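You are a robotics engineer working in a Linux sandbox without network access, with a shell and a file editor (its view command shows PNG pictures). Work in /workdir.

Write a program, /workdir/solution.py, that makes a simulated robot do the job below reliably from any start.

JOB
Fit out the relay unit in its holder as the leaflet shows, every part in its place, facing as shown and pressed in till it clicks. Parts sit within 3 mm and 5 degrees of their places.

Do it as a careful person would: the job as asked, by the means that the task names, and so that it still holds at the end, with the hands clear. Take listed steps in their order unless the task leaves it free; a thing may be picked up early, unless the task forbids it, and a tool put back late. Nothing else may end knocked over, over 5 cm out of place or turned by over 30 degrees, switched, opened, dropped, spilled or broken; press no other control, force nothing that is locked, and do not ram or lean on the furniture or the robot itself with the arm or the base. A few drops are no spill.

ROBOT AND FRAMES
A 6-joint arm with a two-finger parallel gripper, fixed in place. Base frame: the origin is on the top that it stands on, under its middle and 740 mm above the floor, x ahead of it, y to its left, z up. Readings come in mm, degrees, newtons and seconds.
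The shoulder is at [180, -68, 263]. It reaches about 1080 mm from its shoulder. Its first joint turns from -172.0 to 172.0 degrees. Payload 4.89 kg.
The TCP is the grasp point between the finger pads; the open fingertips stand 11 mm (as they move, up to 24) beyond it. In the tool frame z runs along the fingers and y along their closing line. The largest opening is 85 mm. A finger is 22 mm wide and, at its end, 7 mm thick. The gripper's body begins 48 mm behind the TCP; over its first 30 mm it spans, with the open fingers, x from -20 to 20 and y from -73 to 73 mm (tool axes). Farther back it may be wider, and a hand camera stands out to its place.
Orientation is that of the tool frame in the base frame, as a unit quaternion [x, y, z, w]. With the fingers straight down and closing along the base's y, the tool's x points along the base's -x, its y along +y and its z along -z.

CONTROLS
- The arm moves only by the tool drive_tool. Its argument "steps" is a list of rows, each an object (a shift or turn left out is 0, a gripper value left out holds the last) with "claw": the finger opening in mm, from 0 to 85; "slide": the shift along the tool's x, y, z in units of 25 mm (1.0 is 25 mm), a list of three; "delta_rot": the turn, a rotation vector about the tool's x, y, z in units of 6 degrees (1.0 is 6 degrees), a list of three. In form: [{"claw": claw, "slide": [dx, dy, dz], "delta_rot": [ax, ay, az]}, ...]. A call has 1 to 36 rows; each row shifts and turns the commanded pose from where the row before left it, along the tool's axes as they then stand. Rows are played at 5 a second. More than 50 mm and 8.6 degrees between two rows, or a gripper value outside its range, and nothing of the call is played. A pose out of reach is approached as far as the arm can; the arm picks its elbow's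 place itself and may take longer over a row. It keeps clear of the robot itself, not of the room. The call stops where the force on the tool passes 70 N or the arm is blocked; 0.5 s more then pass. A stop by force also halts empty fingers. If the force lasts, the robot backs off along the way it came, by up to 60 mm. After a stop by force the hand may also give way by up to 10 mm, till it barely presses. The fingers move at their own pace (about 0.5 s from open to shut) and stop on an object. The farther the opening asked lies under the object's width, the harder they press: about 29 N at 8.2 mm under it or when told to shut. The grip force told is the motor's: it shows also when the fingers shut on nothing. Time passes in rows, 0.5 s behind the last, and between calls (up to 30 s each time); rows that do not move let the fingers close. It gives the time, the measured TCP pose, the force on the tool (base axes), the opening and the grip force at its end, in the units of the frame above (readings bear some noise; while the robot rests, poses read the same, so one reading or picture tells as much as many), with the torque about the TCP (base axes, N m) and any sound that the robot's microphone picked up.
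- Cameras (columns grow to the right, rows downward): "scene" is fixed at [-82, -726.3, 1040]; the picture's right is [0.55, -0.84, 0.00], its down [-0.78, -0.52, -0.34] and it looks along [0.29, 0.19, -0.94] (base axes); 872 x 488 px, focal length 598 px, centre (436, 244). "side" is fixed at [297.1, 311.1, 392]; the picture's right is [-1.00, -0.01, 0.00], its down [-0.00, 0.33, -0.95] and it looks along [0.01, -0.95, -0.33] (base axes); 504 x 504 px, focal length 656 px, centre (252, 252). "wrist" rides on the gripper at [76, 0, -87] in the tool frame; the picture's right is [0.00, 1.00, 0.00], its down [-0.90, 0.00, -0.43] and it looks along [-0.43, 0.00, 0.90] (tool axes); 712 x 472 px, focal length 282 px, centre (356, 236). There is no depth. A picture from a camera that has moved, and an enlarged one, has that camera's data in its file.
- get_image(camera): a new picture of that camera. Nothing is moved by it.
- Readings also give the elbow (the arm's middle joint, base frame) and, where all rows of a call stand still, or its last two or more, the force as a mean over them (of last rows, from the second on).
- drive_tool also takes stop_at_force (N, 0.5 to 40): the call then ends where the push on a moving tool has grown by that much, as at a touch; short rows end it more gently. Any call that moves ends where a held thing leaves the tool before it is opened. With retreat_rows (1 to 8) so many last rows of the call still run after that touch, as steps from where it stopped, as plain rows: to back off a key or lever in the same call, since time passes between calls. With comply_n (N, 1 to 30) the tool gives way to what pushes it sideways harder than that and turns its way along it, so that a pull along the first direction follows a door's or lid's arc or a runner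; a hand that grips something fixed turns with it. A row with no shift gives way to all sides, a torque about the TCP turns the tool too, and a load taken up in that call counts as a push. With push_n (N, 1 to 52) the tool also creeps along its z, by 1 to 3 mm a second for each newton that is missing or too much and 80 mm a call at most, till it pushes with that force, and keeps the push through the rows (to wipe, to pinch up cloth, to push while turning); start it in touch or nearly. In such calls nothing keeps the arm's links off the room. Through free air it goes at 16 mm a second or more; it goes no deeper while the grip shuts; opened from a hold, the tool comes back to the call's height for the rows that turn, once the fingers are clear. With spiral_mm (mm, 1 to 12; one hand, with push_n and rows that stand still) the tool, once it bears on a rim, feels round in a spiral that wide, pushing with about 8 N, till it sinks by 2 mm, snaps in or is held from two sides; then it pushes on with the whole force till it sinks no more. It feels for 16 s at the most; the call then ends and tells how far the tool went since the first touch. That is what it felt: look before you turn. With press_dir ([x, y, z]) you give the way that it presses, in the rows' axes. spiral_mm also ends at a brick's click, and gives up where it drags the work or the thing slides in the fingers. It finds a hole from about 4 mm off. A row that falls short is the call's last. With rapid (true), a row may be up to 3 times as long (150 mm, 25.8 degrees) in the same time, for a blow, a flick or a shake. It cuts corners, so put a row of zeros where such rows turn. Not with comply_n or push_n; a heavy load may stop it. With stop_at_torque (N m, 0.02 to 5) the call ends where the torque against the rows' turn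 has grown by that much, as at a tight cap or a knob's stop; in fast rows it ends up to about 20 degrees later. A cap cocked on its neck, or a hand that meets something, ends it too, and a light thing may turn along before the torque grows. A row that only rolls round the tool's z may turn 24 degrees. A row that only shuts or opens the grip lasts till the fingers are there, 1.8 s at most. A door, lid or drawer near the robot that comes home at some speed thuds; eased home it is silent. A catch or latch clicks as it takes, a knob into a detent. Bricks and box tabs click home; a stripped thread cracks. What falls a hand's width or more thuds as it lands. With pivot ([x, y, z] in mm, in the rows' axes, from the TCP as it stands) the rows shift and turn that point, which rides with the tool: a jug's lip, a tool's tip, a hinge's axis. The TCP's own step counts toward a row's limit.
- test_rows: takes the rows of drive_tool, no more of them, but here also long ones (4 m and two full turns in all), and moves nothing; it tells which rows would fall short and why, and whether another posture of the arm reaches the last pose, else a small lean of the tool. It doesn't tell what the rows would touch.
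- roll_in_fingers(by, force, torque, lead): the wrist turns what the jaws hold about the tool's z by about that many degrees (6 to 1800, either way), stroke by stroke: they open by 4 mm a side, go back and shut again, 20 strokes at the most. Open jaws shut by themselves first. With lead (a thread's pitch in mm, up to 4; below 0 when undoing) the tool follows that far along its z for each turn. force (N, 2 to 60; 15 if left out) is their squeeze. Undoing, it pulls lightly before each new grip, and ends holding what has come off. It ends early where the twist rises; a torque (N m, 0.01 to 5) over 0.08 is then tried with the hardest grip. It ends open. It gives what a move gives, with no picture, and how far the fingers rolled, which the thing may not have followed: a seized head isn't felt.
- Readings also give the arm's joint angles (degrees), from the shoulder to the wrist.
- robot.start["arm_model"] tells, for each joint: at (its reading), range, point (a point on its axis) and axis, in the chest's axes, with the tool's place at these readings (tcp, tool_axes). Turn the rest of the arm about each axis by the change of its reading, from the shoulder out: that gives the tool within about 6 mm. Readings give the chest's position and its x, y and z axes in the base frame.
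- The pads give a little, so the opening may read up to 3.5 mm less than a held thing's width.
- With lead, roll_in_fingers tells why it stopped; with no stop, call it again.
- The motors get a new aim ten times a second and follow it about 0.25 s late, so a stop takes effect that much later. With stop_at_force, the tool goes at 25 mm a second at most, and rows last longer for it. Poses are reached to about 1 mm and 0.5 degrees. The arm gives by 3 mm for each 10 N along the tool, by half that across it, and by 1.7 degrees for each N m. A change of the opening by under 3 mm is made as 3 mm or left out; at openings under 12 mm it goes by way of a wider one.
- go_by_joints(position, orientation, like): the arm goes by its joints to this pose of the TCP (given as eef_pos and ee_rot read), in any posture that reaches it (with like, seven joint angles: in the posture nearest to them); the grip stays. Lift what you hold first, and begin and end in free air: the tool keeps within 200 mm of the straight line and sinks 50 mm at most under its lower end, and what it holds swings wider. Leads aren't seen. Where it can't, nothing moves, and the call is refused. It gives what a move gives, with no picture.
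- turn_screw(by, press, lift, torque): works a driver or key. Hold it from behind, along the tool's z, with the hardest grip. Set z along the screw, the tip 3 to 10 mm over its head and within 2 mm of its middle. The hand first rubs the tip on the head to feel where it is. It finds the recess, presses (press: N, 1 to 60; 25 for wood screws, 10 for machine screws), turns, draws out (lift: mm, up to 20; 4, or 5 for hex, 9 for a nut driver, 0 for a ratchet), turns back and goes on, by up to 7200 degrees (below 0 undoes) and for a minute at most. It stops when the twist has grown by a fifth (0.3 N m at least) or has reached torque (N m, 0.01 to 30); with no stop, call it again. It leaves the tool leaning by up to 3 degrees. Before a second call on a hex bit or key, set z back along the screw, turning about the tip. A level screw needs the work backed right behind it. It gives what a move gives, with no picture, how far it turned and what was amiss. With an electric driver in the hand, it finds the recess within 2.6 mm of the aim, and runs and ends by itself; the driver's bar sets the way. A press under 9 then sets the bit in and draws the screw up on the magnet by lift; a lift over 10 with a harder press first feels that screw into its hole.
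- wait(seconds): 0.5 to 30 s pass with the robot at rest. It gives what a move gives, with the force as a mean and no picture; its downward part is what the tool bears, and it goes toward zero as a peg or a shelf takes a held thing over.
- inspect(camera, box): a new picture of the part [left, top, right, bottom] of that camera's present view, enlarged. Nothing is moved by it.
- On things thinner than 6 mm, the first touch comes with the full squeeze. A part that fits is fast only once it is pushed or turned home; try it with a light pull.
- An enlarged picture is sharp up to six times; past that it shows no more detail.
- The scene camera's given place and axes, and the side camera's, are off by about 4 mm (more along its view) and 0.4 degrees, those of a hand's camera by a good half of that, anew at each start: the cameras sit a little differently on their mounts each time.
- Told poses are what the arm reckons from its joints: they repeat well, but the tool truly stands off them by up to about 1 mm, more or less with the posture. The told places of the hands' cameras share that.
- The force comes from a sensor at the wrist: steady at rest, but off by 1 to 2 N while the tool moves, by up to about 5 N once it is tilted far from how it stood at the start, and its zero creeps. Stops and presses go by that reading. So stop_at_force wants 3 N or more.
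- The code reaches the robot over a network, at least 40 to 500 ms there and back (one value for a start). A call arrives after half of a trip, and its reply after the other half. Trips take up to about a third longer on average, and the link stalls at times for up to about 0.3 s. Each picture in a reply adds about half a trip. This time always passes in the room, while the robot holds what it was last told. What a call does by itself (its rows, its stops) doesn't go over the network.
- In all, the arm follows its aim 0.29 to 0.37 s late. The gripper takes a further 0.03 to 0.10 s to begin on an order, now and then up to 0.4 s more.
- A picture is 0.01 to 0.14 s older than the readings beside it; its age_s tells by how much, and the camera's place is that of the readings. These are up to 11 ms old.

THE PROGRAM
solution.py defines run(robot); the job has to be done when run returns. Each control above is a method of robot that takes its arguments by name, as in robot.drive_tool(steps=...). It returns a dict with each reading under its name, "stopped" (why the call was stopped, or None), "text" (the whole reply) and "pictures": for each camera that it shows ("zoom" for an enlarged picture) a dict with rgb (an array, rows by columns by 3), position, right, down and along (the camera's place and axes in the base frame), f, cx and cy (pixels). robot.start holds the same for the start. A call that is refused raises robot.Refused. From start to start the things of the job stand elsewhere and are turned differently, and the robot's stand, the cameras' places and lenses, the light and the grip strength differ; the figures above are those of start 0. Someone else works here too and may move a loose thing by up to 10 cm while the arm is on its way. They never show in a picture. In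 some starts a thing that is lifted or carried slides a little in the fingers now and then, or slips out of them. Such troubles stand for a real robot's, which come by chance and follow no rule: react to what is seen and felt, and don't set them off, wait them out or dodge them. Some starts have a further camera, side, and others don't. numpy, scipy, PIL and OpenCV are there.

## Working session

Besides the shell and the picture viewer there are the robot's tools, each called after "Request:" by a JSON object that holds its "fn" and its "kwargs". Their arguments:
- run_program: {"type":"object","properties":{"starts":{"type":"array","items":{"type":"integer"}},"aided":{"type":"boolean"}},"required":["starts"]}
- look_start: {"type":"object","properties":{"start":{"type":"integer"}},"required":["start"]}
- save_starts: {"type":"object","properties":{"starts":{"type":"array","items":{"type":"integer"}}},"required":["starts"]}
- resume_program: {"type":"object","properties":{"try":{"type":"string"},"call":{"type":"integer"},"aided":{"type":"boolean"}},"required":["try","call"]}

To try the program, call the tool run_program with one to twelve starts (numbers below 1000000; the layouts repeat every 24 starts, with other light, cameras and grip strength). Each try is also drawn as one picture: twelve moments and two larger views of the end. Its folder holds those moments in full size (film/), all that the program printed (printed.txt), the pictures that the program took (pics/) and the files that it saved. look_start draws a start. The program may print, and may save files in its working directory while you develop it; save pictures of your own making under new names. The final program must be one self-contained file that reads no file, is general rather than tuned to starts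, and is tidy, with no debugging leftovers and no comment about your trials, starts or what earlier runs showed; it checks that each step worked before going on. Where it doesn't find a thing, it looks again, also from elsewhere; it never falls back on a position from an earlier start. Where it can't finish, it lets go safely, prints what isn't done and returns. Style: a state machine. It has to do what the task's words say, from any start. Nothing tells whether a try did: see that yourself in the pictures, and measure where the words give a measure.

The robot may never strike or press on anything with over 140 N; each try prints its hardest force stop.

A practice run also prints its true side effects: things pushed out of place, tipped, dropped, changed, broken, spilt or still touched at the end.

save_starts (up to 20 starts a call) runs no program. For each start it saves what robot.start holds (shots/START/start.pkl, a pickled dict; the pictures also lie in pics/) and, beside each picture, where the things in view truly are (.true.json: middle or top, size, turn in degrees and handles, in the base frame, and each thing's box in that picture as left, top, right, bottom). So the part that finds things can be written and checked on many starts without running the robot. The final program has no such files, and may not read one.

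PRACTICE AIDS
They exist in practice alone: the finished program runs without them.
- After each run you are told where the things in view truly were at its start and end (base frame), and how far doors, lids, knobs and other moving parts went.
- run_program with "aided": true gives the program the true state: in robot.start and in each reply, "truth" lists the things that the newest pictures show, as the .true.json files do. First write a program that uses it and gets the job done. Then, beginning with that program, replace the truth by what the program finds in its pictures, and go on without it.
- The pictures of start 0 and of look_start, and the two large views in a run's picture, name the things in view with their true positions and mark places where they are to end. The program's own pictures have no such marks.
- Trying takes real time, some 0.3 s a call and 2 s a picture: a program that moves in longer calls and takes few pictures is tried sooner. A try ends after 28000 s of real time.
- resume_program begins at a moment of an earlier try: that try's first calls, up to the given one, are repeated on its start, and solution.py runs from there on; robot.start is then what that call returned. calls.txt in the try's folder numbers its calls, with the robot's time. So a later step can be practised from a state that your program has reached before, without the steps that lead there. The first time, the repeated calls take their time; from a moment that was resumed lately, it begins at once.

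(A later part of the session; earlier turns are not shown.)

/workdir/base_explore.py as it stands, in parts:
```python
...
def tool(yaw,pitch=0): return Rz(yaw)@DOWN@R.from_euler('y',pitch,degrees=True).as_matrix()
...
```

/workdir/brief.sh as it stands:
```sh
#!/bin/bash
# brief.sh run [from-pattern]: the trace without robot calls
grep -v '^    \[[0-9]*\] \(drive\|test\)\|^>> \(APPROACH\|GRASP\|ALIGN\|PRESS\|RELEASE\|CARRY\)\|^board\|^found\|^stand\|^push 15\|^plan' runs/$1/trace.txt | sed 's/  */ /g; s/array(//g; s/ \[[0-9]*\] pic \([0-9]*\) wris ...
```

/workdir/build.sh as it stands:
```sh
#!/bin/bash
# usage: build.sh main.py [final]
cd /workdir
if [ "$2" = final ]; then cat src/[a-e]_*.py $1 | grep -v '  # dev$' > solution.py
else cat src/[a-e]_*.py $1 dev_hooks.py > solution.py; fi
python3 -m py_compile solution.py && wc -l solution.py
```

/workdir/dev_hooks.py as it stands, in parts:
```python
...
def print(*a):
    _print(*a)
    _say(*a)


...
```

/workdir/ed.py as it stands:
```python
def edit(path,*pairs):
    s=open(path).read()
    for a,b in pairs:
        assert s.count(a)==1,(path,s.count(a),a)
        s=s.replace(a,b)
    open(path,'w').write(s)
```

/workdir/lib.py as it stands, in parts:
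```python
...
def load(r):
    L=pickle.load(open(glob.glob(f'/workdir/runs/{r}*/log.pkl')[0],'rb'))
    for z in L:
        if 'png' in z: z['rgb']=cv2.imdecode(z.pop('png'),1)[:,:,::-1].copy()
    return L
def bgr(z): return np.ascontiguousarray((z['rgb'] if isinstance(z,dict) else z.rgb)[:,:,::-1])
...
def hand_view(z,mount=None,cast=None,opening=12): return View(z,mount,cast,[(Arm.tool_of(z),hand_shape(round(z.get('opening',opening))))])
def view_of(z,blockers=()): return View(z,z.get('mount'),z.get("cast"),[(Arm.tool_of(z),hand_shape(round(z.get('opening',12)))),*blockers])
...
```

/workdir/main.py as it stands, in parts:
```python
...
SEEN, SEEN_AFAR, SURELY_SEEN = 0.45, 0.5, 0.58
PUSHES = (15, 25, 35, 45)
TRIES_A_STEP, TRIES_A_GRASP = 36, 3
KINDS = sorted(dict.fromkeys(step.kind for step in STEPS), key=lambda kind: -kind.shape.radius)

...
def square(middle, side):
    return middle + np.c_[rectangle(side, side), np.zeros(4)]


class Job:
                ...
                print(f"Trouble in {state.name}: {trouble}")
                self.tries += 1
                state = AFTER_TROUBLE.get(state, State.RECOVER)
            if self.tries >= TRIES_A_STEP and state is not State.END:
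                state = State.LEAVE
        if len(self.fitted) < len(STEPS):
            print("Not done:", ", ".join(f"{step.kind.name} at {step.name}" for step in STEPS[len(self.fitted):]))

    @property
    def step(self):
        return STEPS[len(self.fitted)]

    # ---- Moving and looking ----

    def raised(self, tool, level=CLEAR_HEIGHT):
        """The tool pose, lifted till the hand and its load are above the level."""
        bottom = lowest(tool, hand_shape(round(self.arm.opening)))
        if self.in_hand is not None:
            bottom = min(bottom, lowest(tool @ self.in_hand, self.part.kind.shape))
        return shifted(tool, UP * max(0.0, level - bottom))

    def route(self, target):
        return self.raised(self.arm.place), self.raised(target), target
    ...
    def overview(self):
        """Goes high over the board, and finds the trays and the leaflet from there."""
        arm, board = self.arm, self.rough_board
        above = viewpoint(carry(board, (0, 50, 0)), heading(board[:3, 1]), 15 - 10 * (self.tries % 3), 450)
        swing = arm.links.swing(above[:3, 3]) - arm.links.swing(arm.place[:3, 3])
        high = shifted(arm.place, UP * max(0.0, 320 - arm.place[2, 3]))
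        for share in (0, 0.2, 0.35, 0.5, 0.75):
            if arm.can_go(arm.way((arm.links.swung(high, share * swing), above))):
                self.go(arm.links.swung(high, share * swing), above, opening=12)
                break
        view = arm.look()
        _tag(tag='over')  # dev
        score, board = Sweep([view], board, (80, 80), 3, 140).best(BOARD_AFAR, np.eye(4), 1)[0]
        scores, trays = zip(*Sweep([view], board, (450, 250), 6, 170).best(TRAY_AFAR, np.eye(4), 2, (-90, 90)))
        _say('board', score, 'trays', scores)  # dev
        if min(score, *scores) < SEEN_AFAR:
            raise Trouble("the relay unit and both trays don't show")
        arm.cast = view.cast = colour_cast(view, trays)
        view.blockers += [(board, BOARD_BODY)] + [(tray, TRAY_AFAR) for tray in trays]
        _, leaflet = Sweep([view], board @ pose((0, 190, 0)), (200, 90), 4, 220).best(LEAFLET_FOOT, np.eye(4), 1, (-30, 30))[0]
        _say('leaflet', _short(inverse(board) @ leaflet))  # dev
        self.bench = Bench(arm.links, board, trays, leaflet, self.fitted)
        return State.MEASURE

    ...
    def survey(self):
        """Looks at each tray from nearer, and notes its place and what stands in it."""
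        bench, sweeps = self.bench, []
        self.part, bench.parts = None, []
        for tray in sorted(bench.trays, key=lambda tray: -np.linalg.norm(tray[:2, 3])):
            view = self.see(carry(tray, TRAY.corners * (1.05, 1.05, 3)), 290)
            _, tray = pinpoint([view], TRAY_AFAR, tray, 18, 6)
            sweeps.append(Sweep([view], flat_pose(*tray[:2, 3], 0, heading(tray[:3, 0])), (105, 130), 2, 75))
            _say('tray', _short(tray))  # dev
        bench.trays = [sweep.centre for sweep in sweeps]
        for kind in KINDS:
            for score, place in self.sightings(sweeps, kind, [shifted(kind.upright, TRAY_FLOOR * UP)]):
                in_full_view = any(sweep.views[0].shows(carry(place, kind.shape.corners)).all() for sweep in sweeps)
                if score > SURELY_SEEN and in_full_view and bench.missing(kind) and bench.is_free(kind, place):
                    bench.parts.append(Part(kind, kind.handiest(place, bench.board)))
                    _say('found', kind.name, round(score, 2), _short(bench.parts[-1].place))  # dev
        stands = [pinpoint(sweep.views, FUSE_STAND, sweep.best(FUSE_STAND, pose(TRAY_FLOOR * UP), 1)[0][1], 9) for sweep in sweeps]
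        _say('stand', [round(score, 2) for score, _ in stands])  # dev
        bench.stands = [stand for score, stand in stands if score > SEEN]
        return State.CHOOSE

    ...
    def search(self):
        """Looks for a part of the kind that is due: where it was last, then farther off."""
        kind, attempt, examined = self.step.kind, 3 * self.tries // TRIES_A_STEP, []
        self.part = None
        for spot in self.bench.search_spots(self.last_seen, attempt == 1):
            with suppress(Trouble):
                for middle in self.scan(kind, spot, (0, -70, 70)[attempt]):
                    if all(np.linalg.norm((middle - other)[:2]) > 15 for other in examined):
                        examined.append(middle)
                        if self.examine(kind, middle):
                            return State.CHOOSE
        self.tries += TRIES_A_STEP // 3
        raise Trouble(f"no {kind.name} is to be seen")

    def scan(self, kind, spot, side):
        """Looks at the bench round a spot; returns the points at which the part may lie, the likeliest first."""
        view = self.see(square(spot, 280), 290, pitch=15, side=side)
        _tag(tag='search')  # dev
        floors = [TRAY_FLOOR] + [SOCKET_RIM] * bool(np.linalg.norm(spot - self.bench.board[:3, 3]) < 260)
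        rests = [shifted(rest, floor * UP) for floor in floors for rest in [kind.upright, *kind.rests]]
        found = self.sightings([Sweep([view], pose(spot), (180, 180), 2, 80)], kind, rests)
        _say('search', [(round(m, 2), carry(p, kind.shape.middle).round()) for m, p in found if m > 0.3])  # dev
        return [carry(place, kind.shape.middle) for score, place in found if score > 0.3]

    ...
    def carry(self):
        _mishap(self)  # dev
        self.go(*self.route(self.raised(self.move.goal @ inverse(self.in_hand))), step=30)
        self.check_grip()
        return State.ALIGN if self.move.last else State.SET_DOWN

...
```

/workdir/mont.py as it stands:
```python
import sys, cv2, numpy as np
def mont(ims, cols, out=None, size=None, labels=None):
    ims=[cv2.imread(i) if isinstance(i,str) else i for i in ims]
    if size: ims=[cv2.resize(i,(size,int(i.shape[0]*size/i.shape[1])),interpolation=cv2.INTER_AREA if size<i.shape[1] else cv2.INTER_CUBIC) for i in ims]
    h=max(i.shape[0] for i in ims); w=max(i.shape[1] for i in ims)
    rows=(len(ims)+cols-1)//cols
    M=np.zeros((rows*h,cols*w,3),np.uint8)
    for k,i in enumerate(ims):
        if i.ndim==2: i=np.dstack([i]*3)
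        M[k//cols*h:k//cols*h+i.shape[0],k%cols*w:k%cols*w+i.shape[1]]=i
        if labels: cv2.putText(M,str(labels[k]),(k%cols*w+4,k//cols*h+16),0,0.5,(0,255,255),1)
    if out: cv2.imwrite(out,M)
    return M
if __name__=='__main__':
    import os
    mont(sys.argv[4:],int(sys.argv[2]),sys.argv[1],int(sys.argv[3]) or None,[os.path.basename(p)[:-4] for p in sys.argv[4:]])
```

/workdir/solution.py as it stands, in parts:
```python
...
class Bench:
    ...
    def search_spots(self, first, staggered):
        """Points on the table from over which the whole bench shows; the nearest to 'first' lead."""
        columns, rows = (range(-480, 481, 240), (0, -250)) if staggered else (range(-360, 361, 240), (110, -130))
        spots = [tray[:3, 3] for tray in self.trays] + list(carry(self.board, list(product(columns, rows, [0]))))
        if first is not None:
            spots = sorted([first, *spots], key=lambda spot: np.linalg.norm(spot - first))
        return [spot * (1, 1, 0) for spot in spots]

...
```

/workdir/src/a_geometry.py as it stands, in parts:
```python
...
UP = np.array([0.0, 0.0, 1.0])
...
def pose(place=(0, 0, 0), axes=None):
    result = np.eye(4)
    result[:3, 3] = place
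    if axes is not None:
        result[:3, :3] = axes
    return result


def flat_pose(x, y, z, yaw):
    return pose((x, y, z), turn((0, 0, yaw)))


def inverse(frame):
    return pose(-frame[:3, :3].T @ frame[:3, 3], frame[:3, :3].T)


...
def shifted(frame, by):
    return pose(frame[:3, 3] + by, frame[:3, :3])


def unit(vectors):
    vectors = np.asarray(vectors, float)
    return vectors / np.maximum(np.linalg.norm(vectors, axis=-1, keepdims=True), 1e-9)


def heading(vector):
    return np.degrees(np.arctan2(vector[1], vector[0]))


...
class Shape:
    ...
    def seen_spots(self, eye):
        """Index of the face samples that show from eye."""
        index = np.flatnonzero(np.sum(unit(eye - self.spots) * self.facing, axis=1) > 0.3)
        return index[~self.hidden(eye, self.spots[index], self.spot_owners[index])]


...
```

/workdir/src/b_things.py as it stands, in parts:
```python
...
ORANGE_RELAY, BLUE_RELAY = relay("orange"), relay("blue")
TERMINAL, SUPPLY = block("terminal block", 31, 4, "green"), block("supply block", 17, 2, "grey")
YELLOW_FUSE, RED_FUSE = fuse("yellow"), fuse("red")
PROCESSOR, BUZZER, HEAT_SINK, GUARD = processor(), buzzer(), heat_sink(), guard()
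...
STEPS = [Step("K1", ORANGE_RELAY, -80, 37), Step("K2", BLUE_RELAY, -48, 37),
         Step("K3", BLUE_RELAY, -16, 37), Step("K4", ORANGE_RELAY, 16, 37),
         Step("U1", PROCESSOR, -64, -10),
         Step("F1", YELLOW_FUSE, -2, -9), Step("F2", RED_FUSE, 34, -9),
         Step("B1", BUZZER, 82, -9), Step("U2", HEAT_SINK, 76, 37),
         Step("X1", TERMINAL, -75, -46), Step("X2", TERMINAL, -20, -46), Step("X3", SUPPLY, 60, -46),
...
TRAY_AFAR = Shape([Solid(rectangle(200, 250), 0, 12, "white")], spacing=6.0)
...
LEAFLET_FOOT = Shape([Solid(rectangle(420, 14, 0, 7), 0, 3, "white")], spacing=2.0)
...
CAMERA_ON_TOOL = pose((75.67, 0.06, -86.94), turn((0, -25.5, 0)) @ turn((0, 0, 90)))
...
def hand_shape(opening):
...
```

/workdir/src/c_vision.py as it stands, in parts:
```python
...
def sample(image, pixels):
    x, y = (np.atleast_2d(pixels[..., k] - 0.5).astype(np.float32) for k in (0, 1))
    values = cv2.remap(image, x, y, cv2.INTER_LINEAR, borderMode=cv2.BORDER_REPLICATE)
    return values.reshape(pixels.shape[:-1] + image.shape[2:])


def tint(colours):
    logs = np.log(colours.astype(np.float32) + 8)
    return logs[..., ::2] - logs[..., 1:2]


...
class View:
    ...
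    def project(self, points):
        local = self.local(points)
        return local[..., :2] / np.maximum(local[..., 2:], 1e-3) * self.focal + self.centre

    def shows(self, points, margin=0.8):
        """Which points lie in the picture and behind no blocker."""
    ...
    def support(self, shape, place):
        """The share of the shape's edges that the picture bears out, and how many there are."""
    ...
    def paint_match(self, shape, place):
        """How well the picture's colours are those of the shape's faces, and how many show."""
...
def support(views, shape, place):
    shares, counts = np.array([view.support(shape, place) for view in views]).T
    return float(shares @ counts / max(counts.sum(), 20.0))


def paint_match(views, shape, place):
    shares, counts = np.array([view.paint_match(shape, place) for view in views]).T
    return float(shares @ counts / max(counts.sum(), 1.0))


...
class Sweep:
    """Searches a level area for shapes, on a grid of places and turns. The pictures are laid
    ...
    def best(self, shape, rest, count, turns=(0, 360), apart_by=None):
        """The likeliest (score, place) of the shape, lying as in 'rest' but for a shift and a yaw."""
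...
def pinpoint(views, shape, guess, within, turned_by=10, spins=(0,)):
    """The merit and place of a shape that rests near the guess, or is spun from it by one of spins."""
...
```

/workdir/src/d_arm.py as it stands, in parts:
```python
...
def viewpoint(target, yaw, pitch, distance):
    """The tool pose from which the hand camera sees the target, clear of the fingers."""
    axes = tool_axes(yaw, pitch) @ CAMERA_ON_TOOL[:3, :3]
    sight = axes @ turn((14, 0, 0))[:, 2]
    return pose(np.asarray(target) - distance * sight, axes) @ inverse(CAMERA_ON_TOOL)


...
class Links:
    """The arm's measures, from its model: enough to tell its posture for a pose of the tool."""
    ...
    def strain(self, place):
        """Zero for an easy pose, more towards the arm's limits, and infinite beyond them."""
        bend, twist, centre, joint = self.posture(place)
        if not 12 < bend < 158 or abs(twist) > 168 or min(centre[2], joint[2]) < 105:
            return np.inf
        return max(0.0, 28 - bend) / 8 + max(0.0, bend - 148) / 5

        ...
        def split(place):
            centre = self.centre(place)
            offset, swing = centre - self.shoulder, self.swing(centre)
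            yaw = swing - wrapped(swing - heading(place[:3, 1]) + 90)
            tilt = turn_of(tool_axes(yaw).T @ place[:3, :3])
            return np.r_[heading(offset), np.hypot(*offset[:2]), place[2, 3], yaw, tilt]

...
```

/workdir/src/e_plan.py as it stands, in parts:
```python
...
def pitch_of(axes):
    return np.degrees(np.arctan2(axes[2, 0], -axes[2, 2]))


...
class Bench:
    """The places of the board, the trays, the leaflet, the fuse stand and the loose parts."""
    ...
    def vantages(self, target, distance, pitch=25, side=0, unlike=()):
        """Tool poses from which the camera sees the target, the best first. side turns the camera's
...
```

View /workdir/v/a.png

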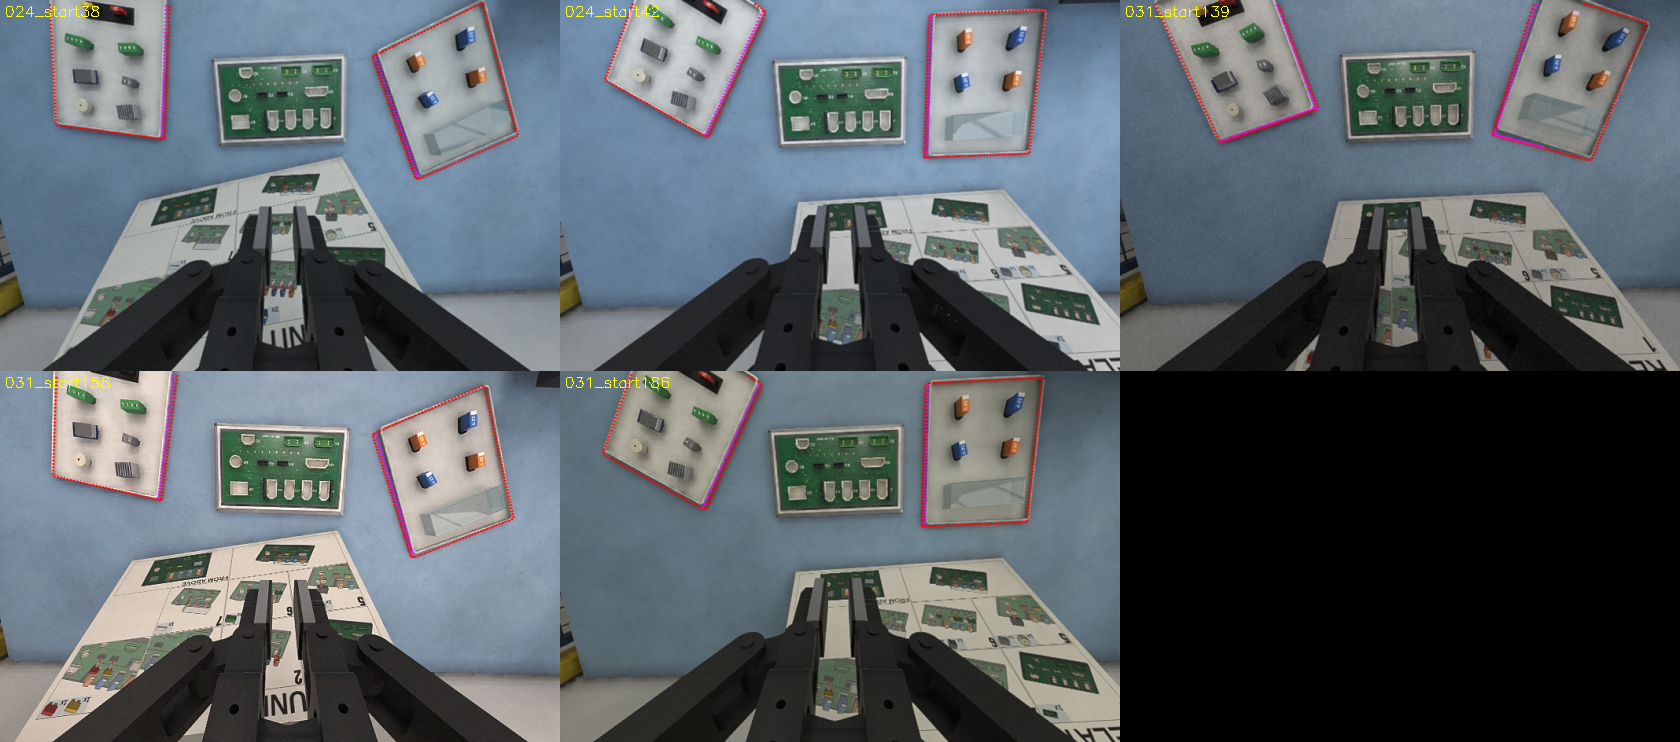

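```bash
cd /workdir && cat > t45.py <<'E'
from lib import *
S=pickle.load(open('overs.pkl','rb'))
for aim,pitch,dist in ((50,15,450),(20,15,450),(20,15,520),(0,15,520),(0,15,560),(0,5,520),(0,25,520),(0,-5,520),(20,15,560)):
    R=[]
    for r,z,b,cast in S:
        st=pickle.load(open(f"shots/{int(r.split('start')[1])%24}/start.pkl",'rb')); links=Links(st)
        board=b['board']; tool=viewpoint(carry(board,(0,aim,0)),heading(board[:3,1]),pitch,dist); cam=tool@CAMERA_ON_TOOL
        zz=dict(z,position=cam[:3,3],right=cam[:3,0],down=cam[:3,1],along=cam[:3,2]); v=hand_view(zz)
        R.append([min(v.shows(carry(t,TRAY_AFAR.points)).mean() for t in b['trays']),v.shows(carry(b['leaflet'],LEAFLET_FOOT.points)).mean(),links.strain(tool),carry(inverse(board)@tool,hand_shape(85).corners)[:,1].max(),tool[2,3]])
    print(aim,pitch,dist,np.min(R,0),np.mean(R,0),np.max(R,0))
E
python3 t45.py
```

```text
50 15 450 [  0.67   0.78   0.   220.46 345.09] [  0.91   0.92   0.   221.53 345.64] [  1.     1.     0.   222.59 346.34]
20 15 450 [  0.77   0.57   0.   190.46 345.09] [  0.97   0.79   0.   191.53 345.63] [  1.     1.     0.   192.59 346.28]
20 15 520 [  0.88   0.73   0.   194.61 414.96] [  0.99   0.88   0.   195.83 415.5 ] [  1.     1.     0.   197.02 416.15]
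0 15 520 [  0.95   0.64   0.   174.61 414.97] [  1.     0.78   0.   175.83 415.5 ] [  1.     1.     0.   177.02 416.13]
0 15 560 [  1.     0.71   0.   176.99 454.89] [  1.     0.84   0.   178.29 455.42] [  1.     1.     0.   179.56 456.06]
0 5 520 [  0.88   0.71   0.    68.15 422.95] [  0.99   0.84   0.    69.41 423.48] [  1.     1.     0.    70.65 424.12]
0 25 520 [  1.     0.58   0.   275.77 394.36] [  1.     0.77   0.   276.91 394.89] [  1.     1.     0.   278.02 395.52]
0 -5 520 [  0.86   0.78   0.   -29.01 418.07] [  0.99   0.91   0.   -28.   418.6 ] [  1.     1.     0.   -27.02 419.24]
20 15 560 [  0.95   0.79   0.   196.99 454.89] [  1.     0.93   0.   198.29 455.43] [  1.     1.     0.   199.56 456.08]
```

```bash
cd /workdir && python3 - <<'E'
from ed import edit
edit('main.py',('''viewpoint(carry(board, (0, 50, 0)), heading(board[:3, 1]), 15 - 10 * (self.tries % 3), 450)''','''viewpoint(board[:3, 3], heading(board[:3, 1]), 15 - 10 * (self.tries % 3), 550)'''))
E
for r in 180 192 186; do echo == $r; grep '^found\|^stand' runs/031_start$r/trace.txt | awk '{printf "%s %s %s; ",$2,$3,$4}'; echo; ./brief.sh 031_start$r 130 | grep -v '^#[0-9]* \(hover\|at\|held\|seated\)\|^touch\|^push\|^grasp\|CHOOSE\|nought\|READ_R' | tail -n +9| head -30; done
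```

```text
== 180
relay guard 0.77; processor module 0.87; heat sink 0.72; orange relay 0.89; orange relay 0.87; blue relay 0.9; blue relay 0.85; terminal block 0.8; terminal block 0.77; supply block 0.71; yellow fuse 0.93; red fuse 0.93; [0.6, 0.1] ; 
#9 tray [260.04 244.31 -1.64 -0.18 -0.06 12.52]
>> SEARCH B1
#47 search []
#48 search []
#49 search []
#50 search []
#51 search []
#52 search []
#53 search [(0.33, [626., 312., 38.])), (0.32, [626., 312., 38.])), (0.31, [629., 312., 38.])), (0.3, [625., 315., 36.])), (0.3, [
#54 #55 #56 close 0.24 [625.4 308.46 7.38 0.73 6.94 -14.22] [-0.12 -0. 0.99] 6.420039258871798
#57 search [(0.32, [613., 217., 36.])), (0.32, [613., 217., 36.])), (0.31, [613., 215., 38.])), (0.31, [613., 215., 38.]))]
#58 #59 #60 close 0.28 [609.45 209.77 22.97 -92.27 -12.83 -11.95] [ 0.27 -0.96 -0.05] 10.580646348532325
#61 search [(0.48, [883., 330., 13.])), (0.48, [883., 330., 13.])), (0.48, [883., 330., 13.])), (0.48, [883., 330., 13.])), (0.37,
#62 #63 #64 close 0.67 [881.87 330.16 3.48 -0.23 -0.13 -27.22] [ 0. -0. 1.] 3.4410370759411304
>> LEAVE rails
== 192
relay guard 0.81; processor module 0.89; orange relay 0.89; orange relay 0.85; blue relay 0.91; blue relay 0.89; terminal block 0.85; terminal block 0.8; supply block 0.82; buzzer 0.68 [; yellow fuse 0.9; red fuse 0.81; [0.62, 0.1] ; 
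#9 tray [ 278.49 -268.87 -1.32 -0.05 0.09 -109.55]
>> TAMP K3
tamp 15 -0.5865809353852143
>> SEARCH U2
#52 search [(0.7, [ 351., -768., 18.])), (0.7, [ 351., -768., 18.])), (0.7, [ 351., -768., 18.])), (0.68, [ 354., -767., 17.])), (
#53 #54 #55 close 0.81 [ 351.81 -768.27 4.12 0.32 -0.27 -65.87] [0. 0.01 1. ] 4.051793469847062
>> LEAVE rails
== 186
relay guard 0.82; processor module 0.82; heat sink 0.72; orange relay 0.92; orange relay 0.89; blue relay 0.87; blue relay 0.86; terminal block 0.9; terminal block 0.85; supply block 0.89; buzzer 0.71 [; yellow fuse 0.85; red fuse 0.86; [0.63, 0.11] ; 
#9 tray [ 252.65 -282.5 -1.75 -0.18 0.11 -89.9 ]
Trouble in CARRY: stopped in row 14: the held thing left the tool; the commanded pose is now the measured one
>> RECOVER U1
>> SEARCH U1
#32 search [(0.8, [ 180., -616., 12.])), (0.8, [ 180., -616., 12.])), (0.5, [ 186., -616., 36.])), (0.5, [ 186., -616., 36.]))]
#33 #34 #35 close 0.78 [ 178.15 -616.38 -0.19 0.61 -0.41 74. ] [0.01 0. 1. ] -0.4171542475449203
>> LEAVE rails
```

```bash
cd /workdir && cat > t46.py <<'E'
from lib import *
ims=[];lab=[]
for r,place,idx in (('031_start180',flat_pose(881.87,330.16,3.6,0),(8,47,48,61)),('031_start139',flat_pose(287,-873.3,3.8,0),(8,47))):
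    L=load(r)
    for i in idx:
        z=L[i]; v=view_of(z); c=v.project(carry(place,BUZZER.shape.middle))
        if not v.shows(place[:3,3][None]).all(): print(r,i,'not in view'); continue
        sw=Sweep([v],pose(place[:3,3]*(1,1,0)),(20,20),2,80); rough=sw.best(BUZZER.shape,pose(4*UP),1)[0]
        m,p=pinpoint([v],BUZZER.shape,place,9)
        idx2=BUZZER.shape.seen_spots(carry(inverse(p),v.eye)); col=sample(v.rgb,v.project(carry(p,BUZZER.shape.spots[idx2])))
        t=tint(col)-v.cast
        print(r,i,'f',round(v.focal),'faint %.2f'%v.faint,'rough %.2f'%rough[0],'merit %.2f support %.2f paint %.2f'%(m,support([v],BUZZER.shape,p),paint_match([v],BUZZER.shape,p)),np.median(t,0),t.std(0),np.log(np.median(col.max(1))+8)-v.bright)
        x,y=c.astype(int); ims.append(cv2.resize(bgr(v)[max(y-40,0):y+40,x-60:x+60],(480,320),interpolation=cv2.INTER_NEAREST)); lab.append(f'{r} {i}')
mont(ims,3,'v/a.png',480,lab)
E
python3 t46.py; grep -h 'found buzzer' runs/02[34]*/trace.txt runs/031*/trace.txt | awk '{printf "%s ",$3}'; echo; grep -h 'found heat' runs/02[34]*/trace.txt runs/031*/trace.txt | awk '{printf "%s ",$4}'
```

```text
031_start180 8 f 425 faint 0.39 rough 0.47 merit 0.49 support 0.60 paint 0.75 [ 0.03 -0.06] [0.01 0.04] 0.016349138001529262
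031_start180 47 f 459 faint 0.39 rough 0.30 merit 0.52 support 0.56 paint 0.90 [ 0.02 -0.05] [0.02 0.05] -0.04372281101383191
031_start180 48 not in view
031_start180 61 f 392 faint 0.40 rough 0.66 merit 0.50 support 0.56 paint 0.86 [ 0.03 -0.06] [0.01 0.02] 0.01566611674439944
031_start139 8 f 410 faint 0.38 rough 0.79 merit 0.59 support 0.66 paint 0.86 [ 0.03 -0.07] [0.01 0.01] 0.01662088123604022
031_start139 47 f 461 faint 0.40 rough 0.49 merit 0.71 support 0.80 paint 0.86 [ 0.03 -0.06] [0.01 0.03] -0.05100255445237334
0.76 0.76 0.63 0.66 0.72 0.74 0.7 0.73 0.66 0.73 0.71 0.68 0.72 0.74 0.74 0.76 0.7 0.65 0.69 0.7 0.66 0.7 0.63 0.75 0.7 0.71 0.68 
0.76 0.73 0.74 0.63 0.77 0.71 0.65 0.71 0.79 0.73 0.72 0.74 0.8 0.76 0.73 0.79 0.73 0.6 0.7 0.77 0.71 0.65 0.76 0.72 0.71 0.72 0.73 
```

View /workdir/v/a.png

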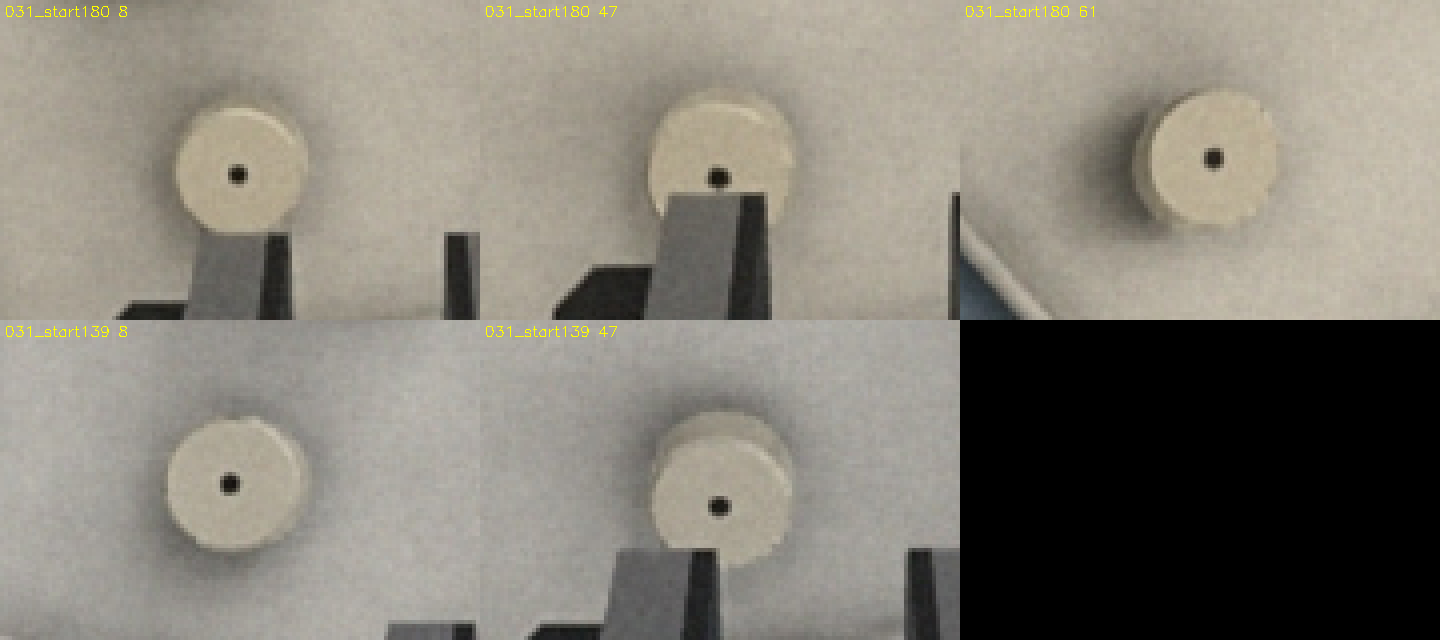

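```bash
cd /workdir && cat > t47.py <<'E'
from lib import *
from multiprocessing import Pool
import sys
cv2.setNumThreads(1)
NAMES={'power relay':(ORANGE_RELAY,BLUE_RELAY),'blade fuse':(YELLOW_FUSE,RED_FUSE),'terminal block':(TERMINAL,),'supply block':(SUPPLY,),'processor module':(PROCESSOR,),'heat sink':(HEAT_SINK,),'buzzer':(BUZZER,),'relay guard':(GUARD,)}
KINDS=list(dict.fromkeys(s.kind for s in STEPS))
def truth(s):
    out=[]
    for t in glob.glob(f'shots/{s%24}/pics/*.true.json'):
        j=json.load(open(t)); j=j if isinstance(j,list) else j['things']
        out+=[(o['name'],np.array(o['centre'][:2])) for o in j if o['name'] in NAMES]
    return out
def one(r):
    L=load(r+'/../'+r); T=truth(int(r.split('start')[1]))
    first=[i for i,z in enumerate(L) if 'bench' in z and z['bench']['parts']]
    if not first: return r,None
    i=first[0]; trays=L[i]['bench']['trays']; res={}
    for k,(z,tray) in enumerate(zip(L[i-2:i],trays)):
        v=view_of(z); g=v.faint
        grain = np.median(np.linalg.norm(v.tone[::3, 2::3] - v.tone[::3, :-2:3], axis=2))
        sw=Sweep([v],tray,(105,130),2,75)
        for kind in KINDS:
            for sc,rough in sw.best(kind.shape,shifted(kind.upright,4*UP),4):
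                if sc<0.3: continue
                for fac in (3,2,1.5):
                    v.faint=max(0.2,fac*grain)
                    m,p=pinpoint([v],kind.shape,rough,9,spins=(0,180))
                    if not v.shows(carry(p,kind.shape.corners)).all(): continue
                    true=any(kind in NAMES[n] and np.linalg.norm(c-carry(p,kind.shape.middle)[:2])<9 for n,c in T)
                    res.setdefault((fac,kind.name,true),[]).append((m,k))
    return r,res,g
if __name__=='__main__':
    R=[r.split('/')[1] for r in sorted(glob.glob('runs/031_*'))]
    A=[a for a in Pool(2).map(one,R) if a[1]]
    for kind in KINDS:
        for fac in (3,2,1.5):
            t=[max([m for m,_ in res.get((fac,kind.name,True),[])],default=0) for _,res,_ in A]; f=[max([m for m,_ in res.get((fac,kind.name,False),[])],default=0) for _,res,_ in A]
            print(kind.name,fac,'true',np.sort(t)[:5],'false',np.sort(f)[-3:])
E
time python3 t47.py
```

```text
orange relay 3 true [0.65 0.78 0.81 0.82 0.85] false [0.31 0.35 0.4 ]
orange relay 2 true [0.65 0.78 0.81 0.82 0.85] false [0.33 0.4  0.41]
orange relay 1.5 true [0.65 0.78 0.81 0.82 0.85] false [0.37 0.4  0.42]
blue relay 3 true [0.79 0.85 0.87 0.88 0.89] false [0.39 0.39 0.45]
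blue relay 2 true [0.79 0.85 0.87 0.88 0.89] false [0.44 0.46 0.49]
blue relay 1.5 true [0.79 0.85 0.87 0.88 0.89] false [0.46 0.46 0.52]
processor module 3 true [0.72 0.79 0.8  0.8  0.83] false [0.41 0.41 0.44]
processor module 2 true [0.72 0.8  0.8  0.8  0.83] false [0.42 0.44 0.44]
processor module 1.5 true [0.72 0.8  0.8  0.8  0.83] false [0.44 0.44 0.45]
yellow fuse 3 true [0.79 0.83 0.86 0.87 0.89] false [0.3  0.3  0.36]
yellow fuse 2 true [0.8  0.83 0.86 0.87 0.89] false [0.31 0.31 0.38]
yellow fuse 1.5 true [0.8  0.83 0.86 0.87 0.89] false [0.31 0.31 0.38]
red fuse 3 true [0.75 0.79 0.79 0.8  0.82] false [0.4  0.41 0.45]
red fuse 2 true [0.75 0.78 0.79 0.8  0.82] false [0.4  0.44 0.45]
red fuse 1.5 true [0.75 0.78 0.79 0.81 0.82] false [0.4  0.45 0.46]
buzzer 3 true [0.   0.54 0.59 0.62 0.67] false [0 0 0]
buzzer 2 true [0.   0.53 0.6  0.62 0.67] false [0 0 0]
buzzer 1.5 true [0.   0.53 0.6  0.62 0.67] false [0 0 0]
heat sink 3 true [0. 0. 0. 0. 0.] false [0.37 0.38 0.38]
heat sink 2 true [0. 0. 0. 0. 0.] false [0.38 0.38 0.41]
heat sink 1.5 true [0. 0. 0. 0. 0.] false [0.4  0.4  0.42]
terminal block 3 true [0.78 0.84 0.86 0.87 0.87] false [0 0 0]
terminal block 2 true [0.79 0.84 0.86 0.88 0.88] false [0 0 0]
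terminal block 1.5 true [0.8  0.84 0.86 0.88 0.88] false [0 0 0]
supply block 3 true [0.72 0.74 0.75 0.76 0.79] false [0.7  0.74 0.76]
supply block 2 true [0.73 0.75 0.77 0.78 0.81] false [0.75 0.75 0.77]
supply block 1.5 true [0.74 0.75 0.77 0.8  0.82] false [0.75 0.76 0.77]
relay guard 3 true [0. 0. 0. 0. 0.] false [0.62 0.63 0.66]
relay guard 2 true [0. 0. 0. 0. 0.] false [0.64 0.65 0.66]
relay guard 1.5 true [0. 0. 0. 0. 0.] false [0.64 0.65 0.66]
real	2m24.407s
user	4m36.771s
sys	0m0.389s
```

```bash
cd /workdir && cat > t48.py <<'E'
from lib import *
KN={s.kind.name:s.kind for s in STEPS}
S=pickle.load(open('overs.pkl','rb'))
for dist,pitch in ((290,25),(350,25),(400,25),(400,15),(450,15)):
    hid=[];info=[]
    for r,z,b,cast in S:
        st=pickle.load(open(f"shots/{int(r.split('start')[1])%24}/start.pkl",'rb')); links=Links(st)
        bench=Bench(links,b['board'],b['trays'],b['leaflet'],[]); n=0
        for tray in b['trays']:
            tool=bench.vantages(carry(tray,(0,0,18)),dist,pitch=pitch)[0]; cam=tool@CAMERA_ON_TOOL
            zz=dict(z,position=cam[:3,3],right=cam[:3,0],down=cam[:3,1],along=cam[:3,2]); v=hand_view(zz)
            for name,p in b['parts']:
                if np.linalg.norm((p-tray)[:2,3])<160: n+=not v.shows(carry(p,KN[name].shape.corners)).all()
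            info.append((pitch_of(tool),links.strain(tool),v.shows(carry(tray,TRAY_AFAR.points)).mean(),np.degrees(np.arccos(unit(v.eye-tray[:3,3])[2]))))
        hid.append(n)
    print(dist,pitch,'hidden parts',sum(hid),np.min(info,0),np.max(info,0))
E
python3 t48.py
```

```text
290 25 hidden parts 43 [15.    0.    0.86  3.3 ] [25.    0.01  0.91 12.72]
350 25 hidden parts 18 [15.    0.    0.89  3.33] [25.    0.13  0.94 12.84]
400 25 hidden parts 0 [25.    0.    0.92 12.92] [25.    0.61  1.   12.92]
400 15 hidden parts 0 [5.   0.   0.94 3.35] [25.    0.46  1.   12.92]
450 15 hidden parts 0 [15.    0.    0.97  3.37] [25.    0.61  1.   12.99]
```

```bash
cd /workdir && python3 - <<'E'
from ed import edit
edit('main.py',
('''    # ---- Moving and looking ----
''','''    @property
    def attempt(self):
        """0, 1 or 2, as the tries for the step run out."""
        return min(2, 3 * self.tries // TRIES_A_STEP)

    # ---- Moving and looking ----
'''),
('''TRAY.corners * (1.05, 1.05, 3)), 290)''','''TRAY.corners * (1.05, 1.05, 3)), 400, side=SIDES[self.attempt])'''),
('''if score > SURELY_SEEN and in_full_view''','''if score > SEEN_AFAR and in_full_view'''),
('''        kind, attempt, examined = self.step.kind, 3 * self.tries // TRIES_A_STEP, []
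        self.part = None
        for spot in self.bench.search_spots(self.last_seen, attempt == 1):
            with suppress(Trouble):
                for middle in self.scan(kind, spot, (0, -70, 70)[attempt]):
''','''        kind, examined, self.part = self.step.kind, [], None
        for spot in self.bench.search_spots(self.last_seen, self.attempt == 1):
            with suppress(Trouble):
                for middle in self.scan(kind, spot):
'''),
('''    def scan(self, kind, spot, side):''','''    def scan(self, kind, spot):'''),
('''square(spot, 280), 290, pitch=15, side=side)''','''square(spot, 280), 380, pitch=15, side=SIDES[self.attempt])'''),
('''PUSHES = (15, 25, 35, 45)
''','''PUSHES = (15, 25, 35, 45)
SIDES = (0, -70, 70)
'''))
E
./build.sh main.py && cat >> solution.py <<'E'

_DROPS = ['X1', 'F2', 'B1']
_FIRST = ['X1', 'F2', 'B1']
_UPTO = 3
_SEED = 11
E
```

```text
1957 solution.py
```

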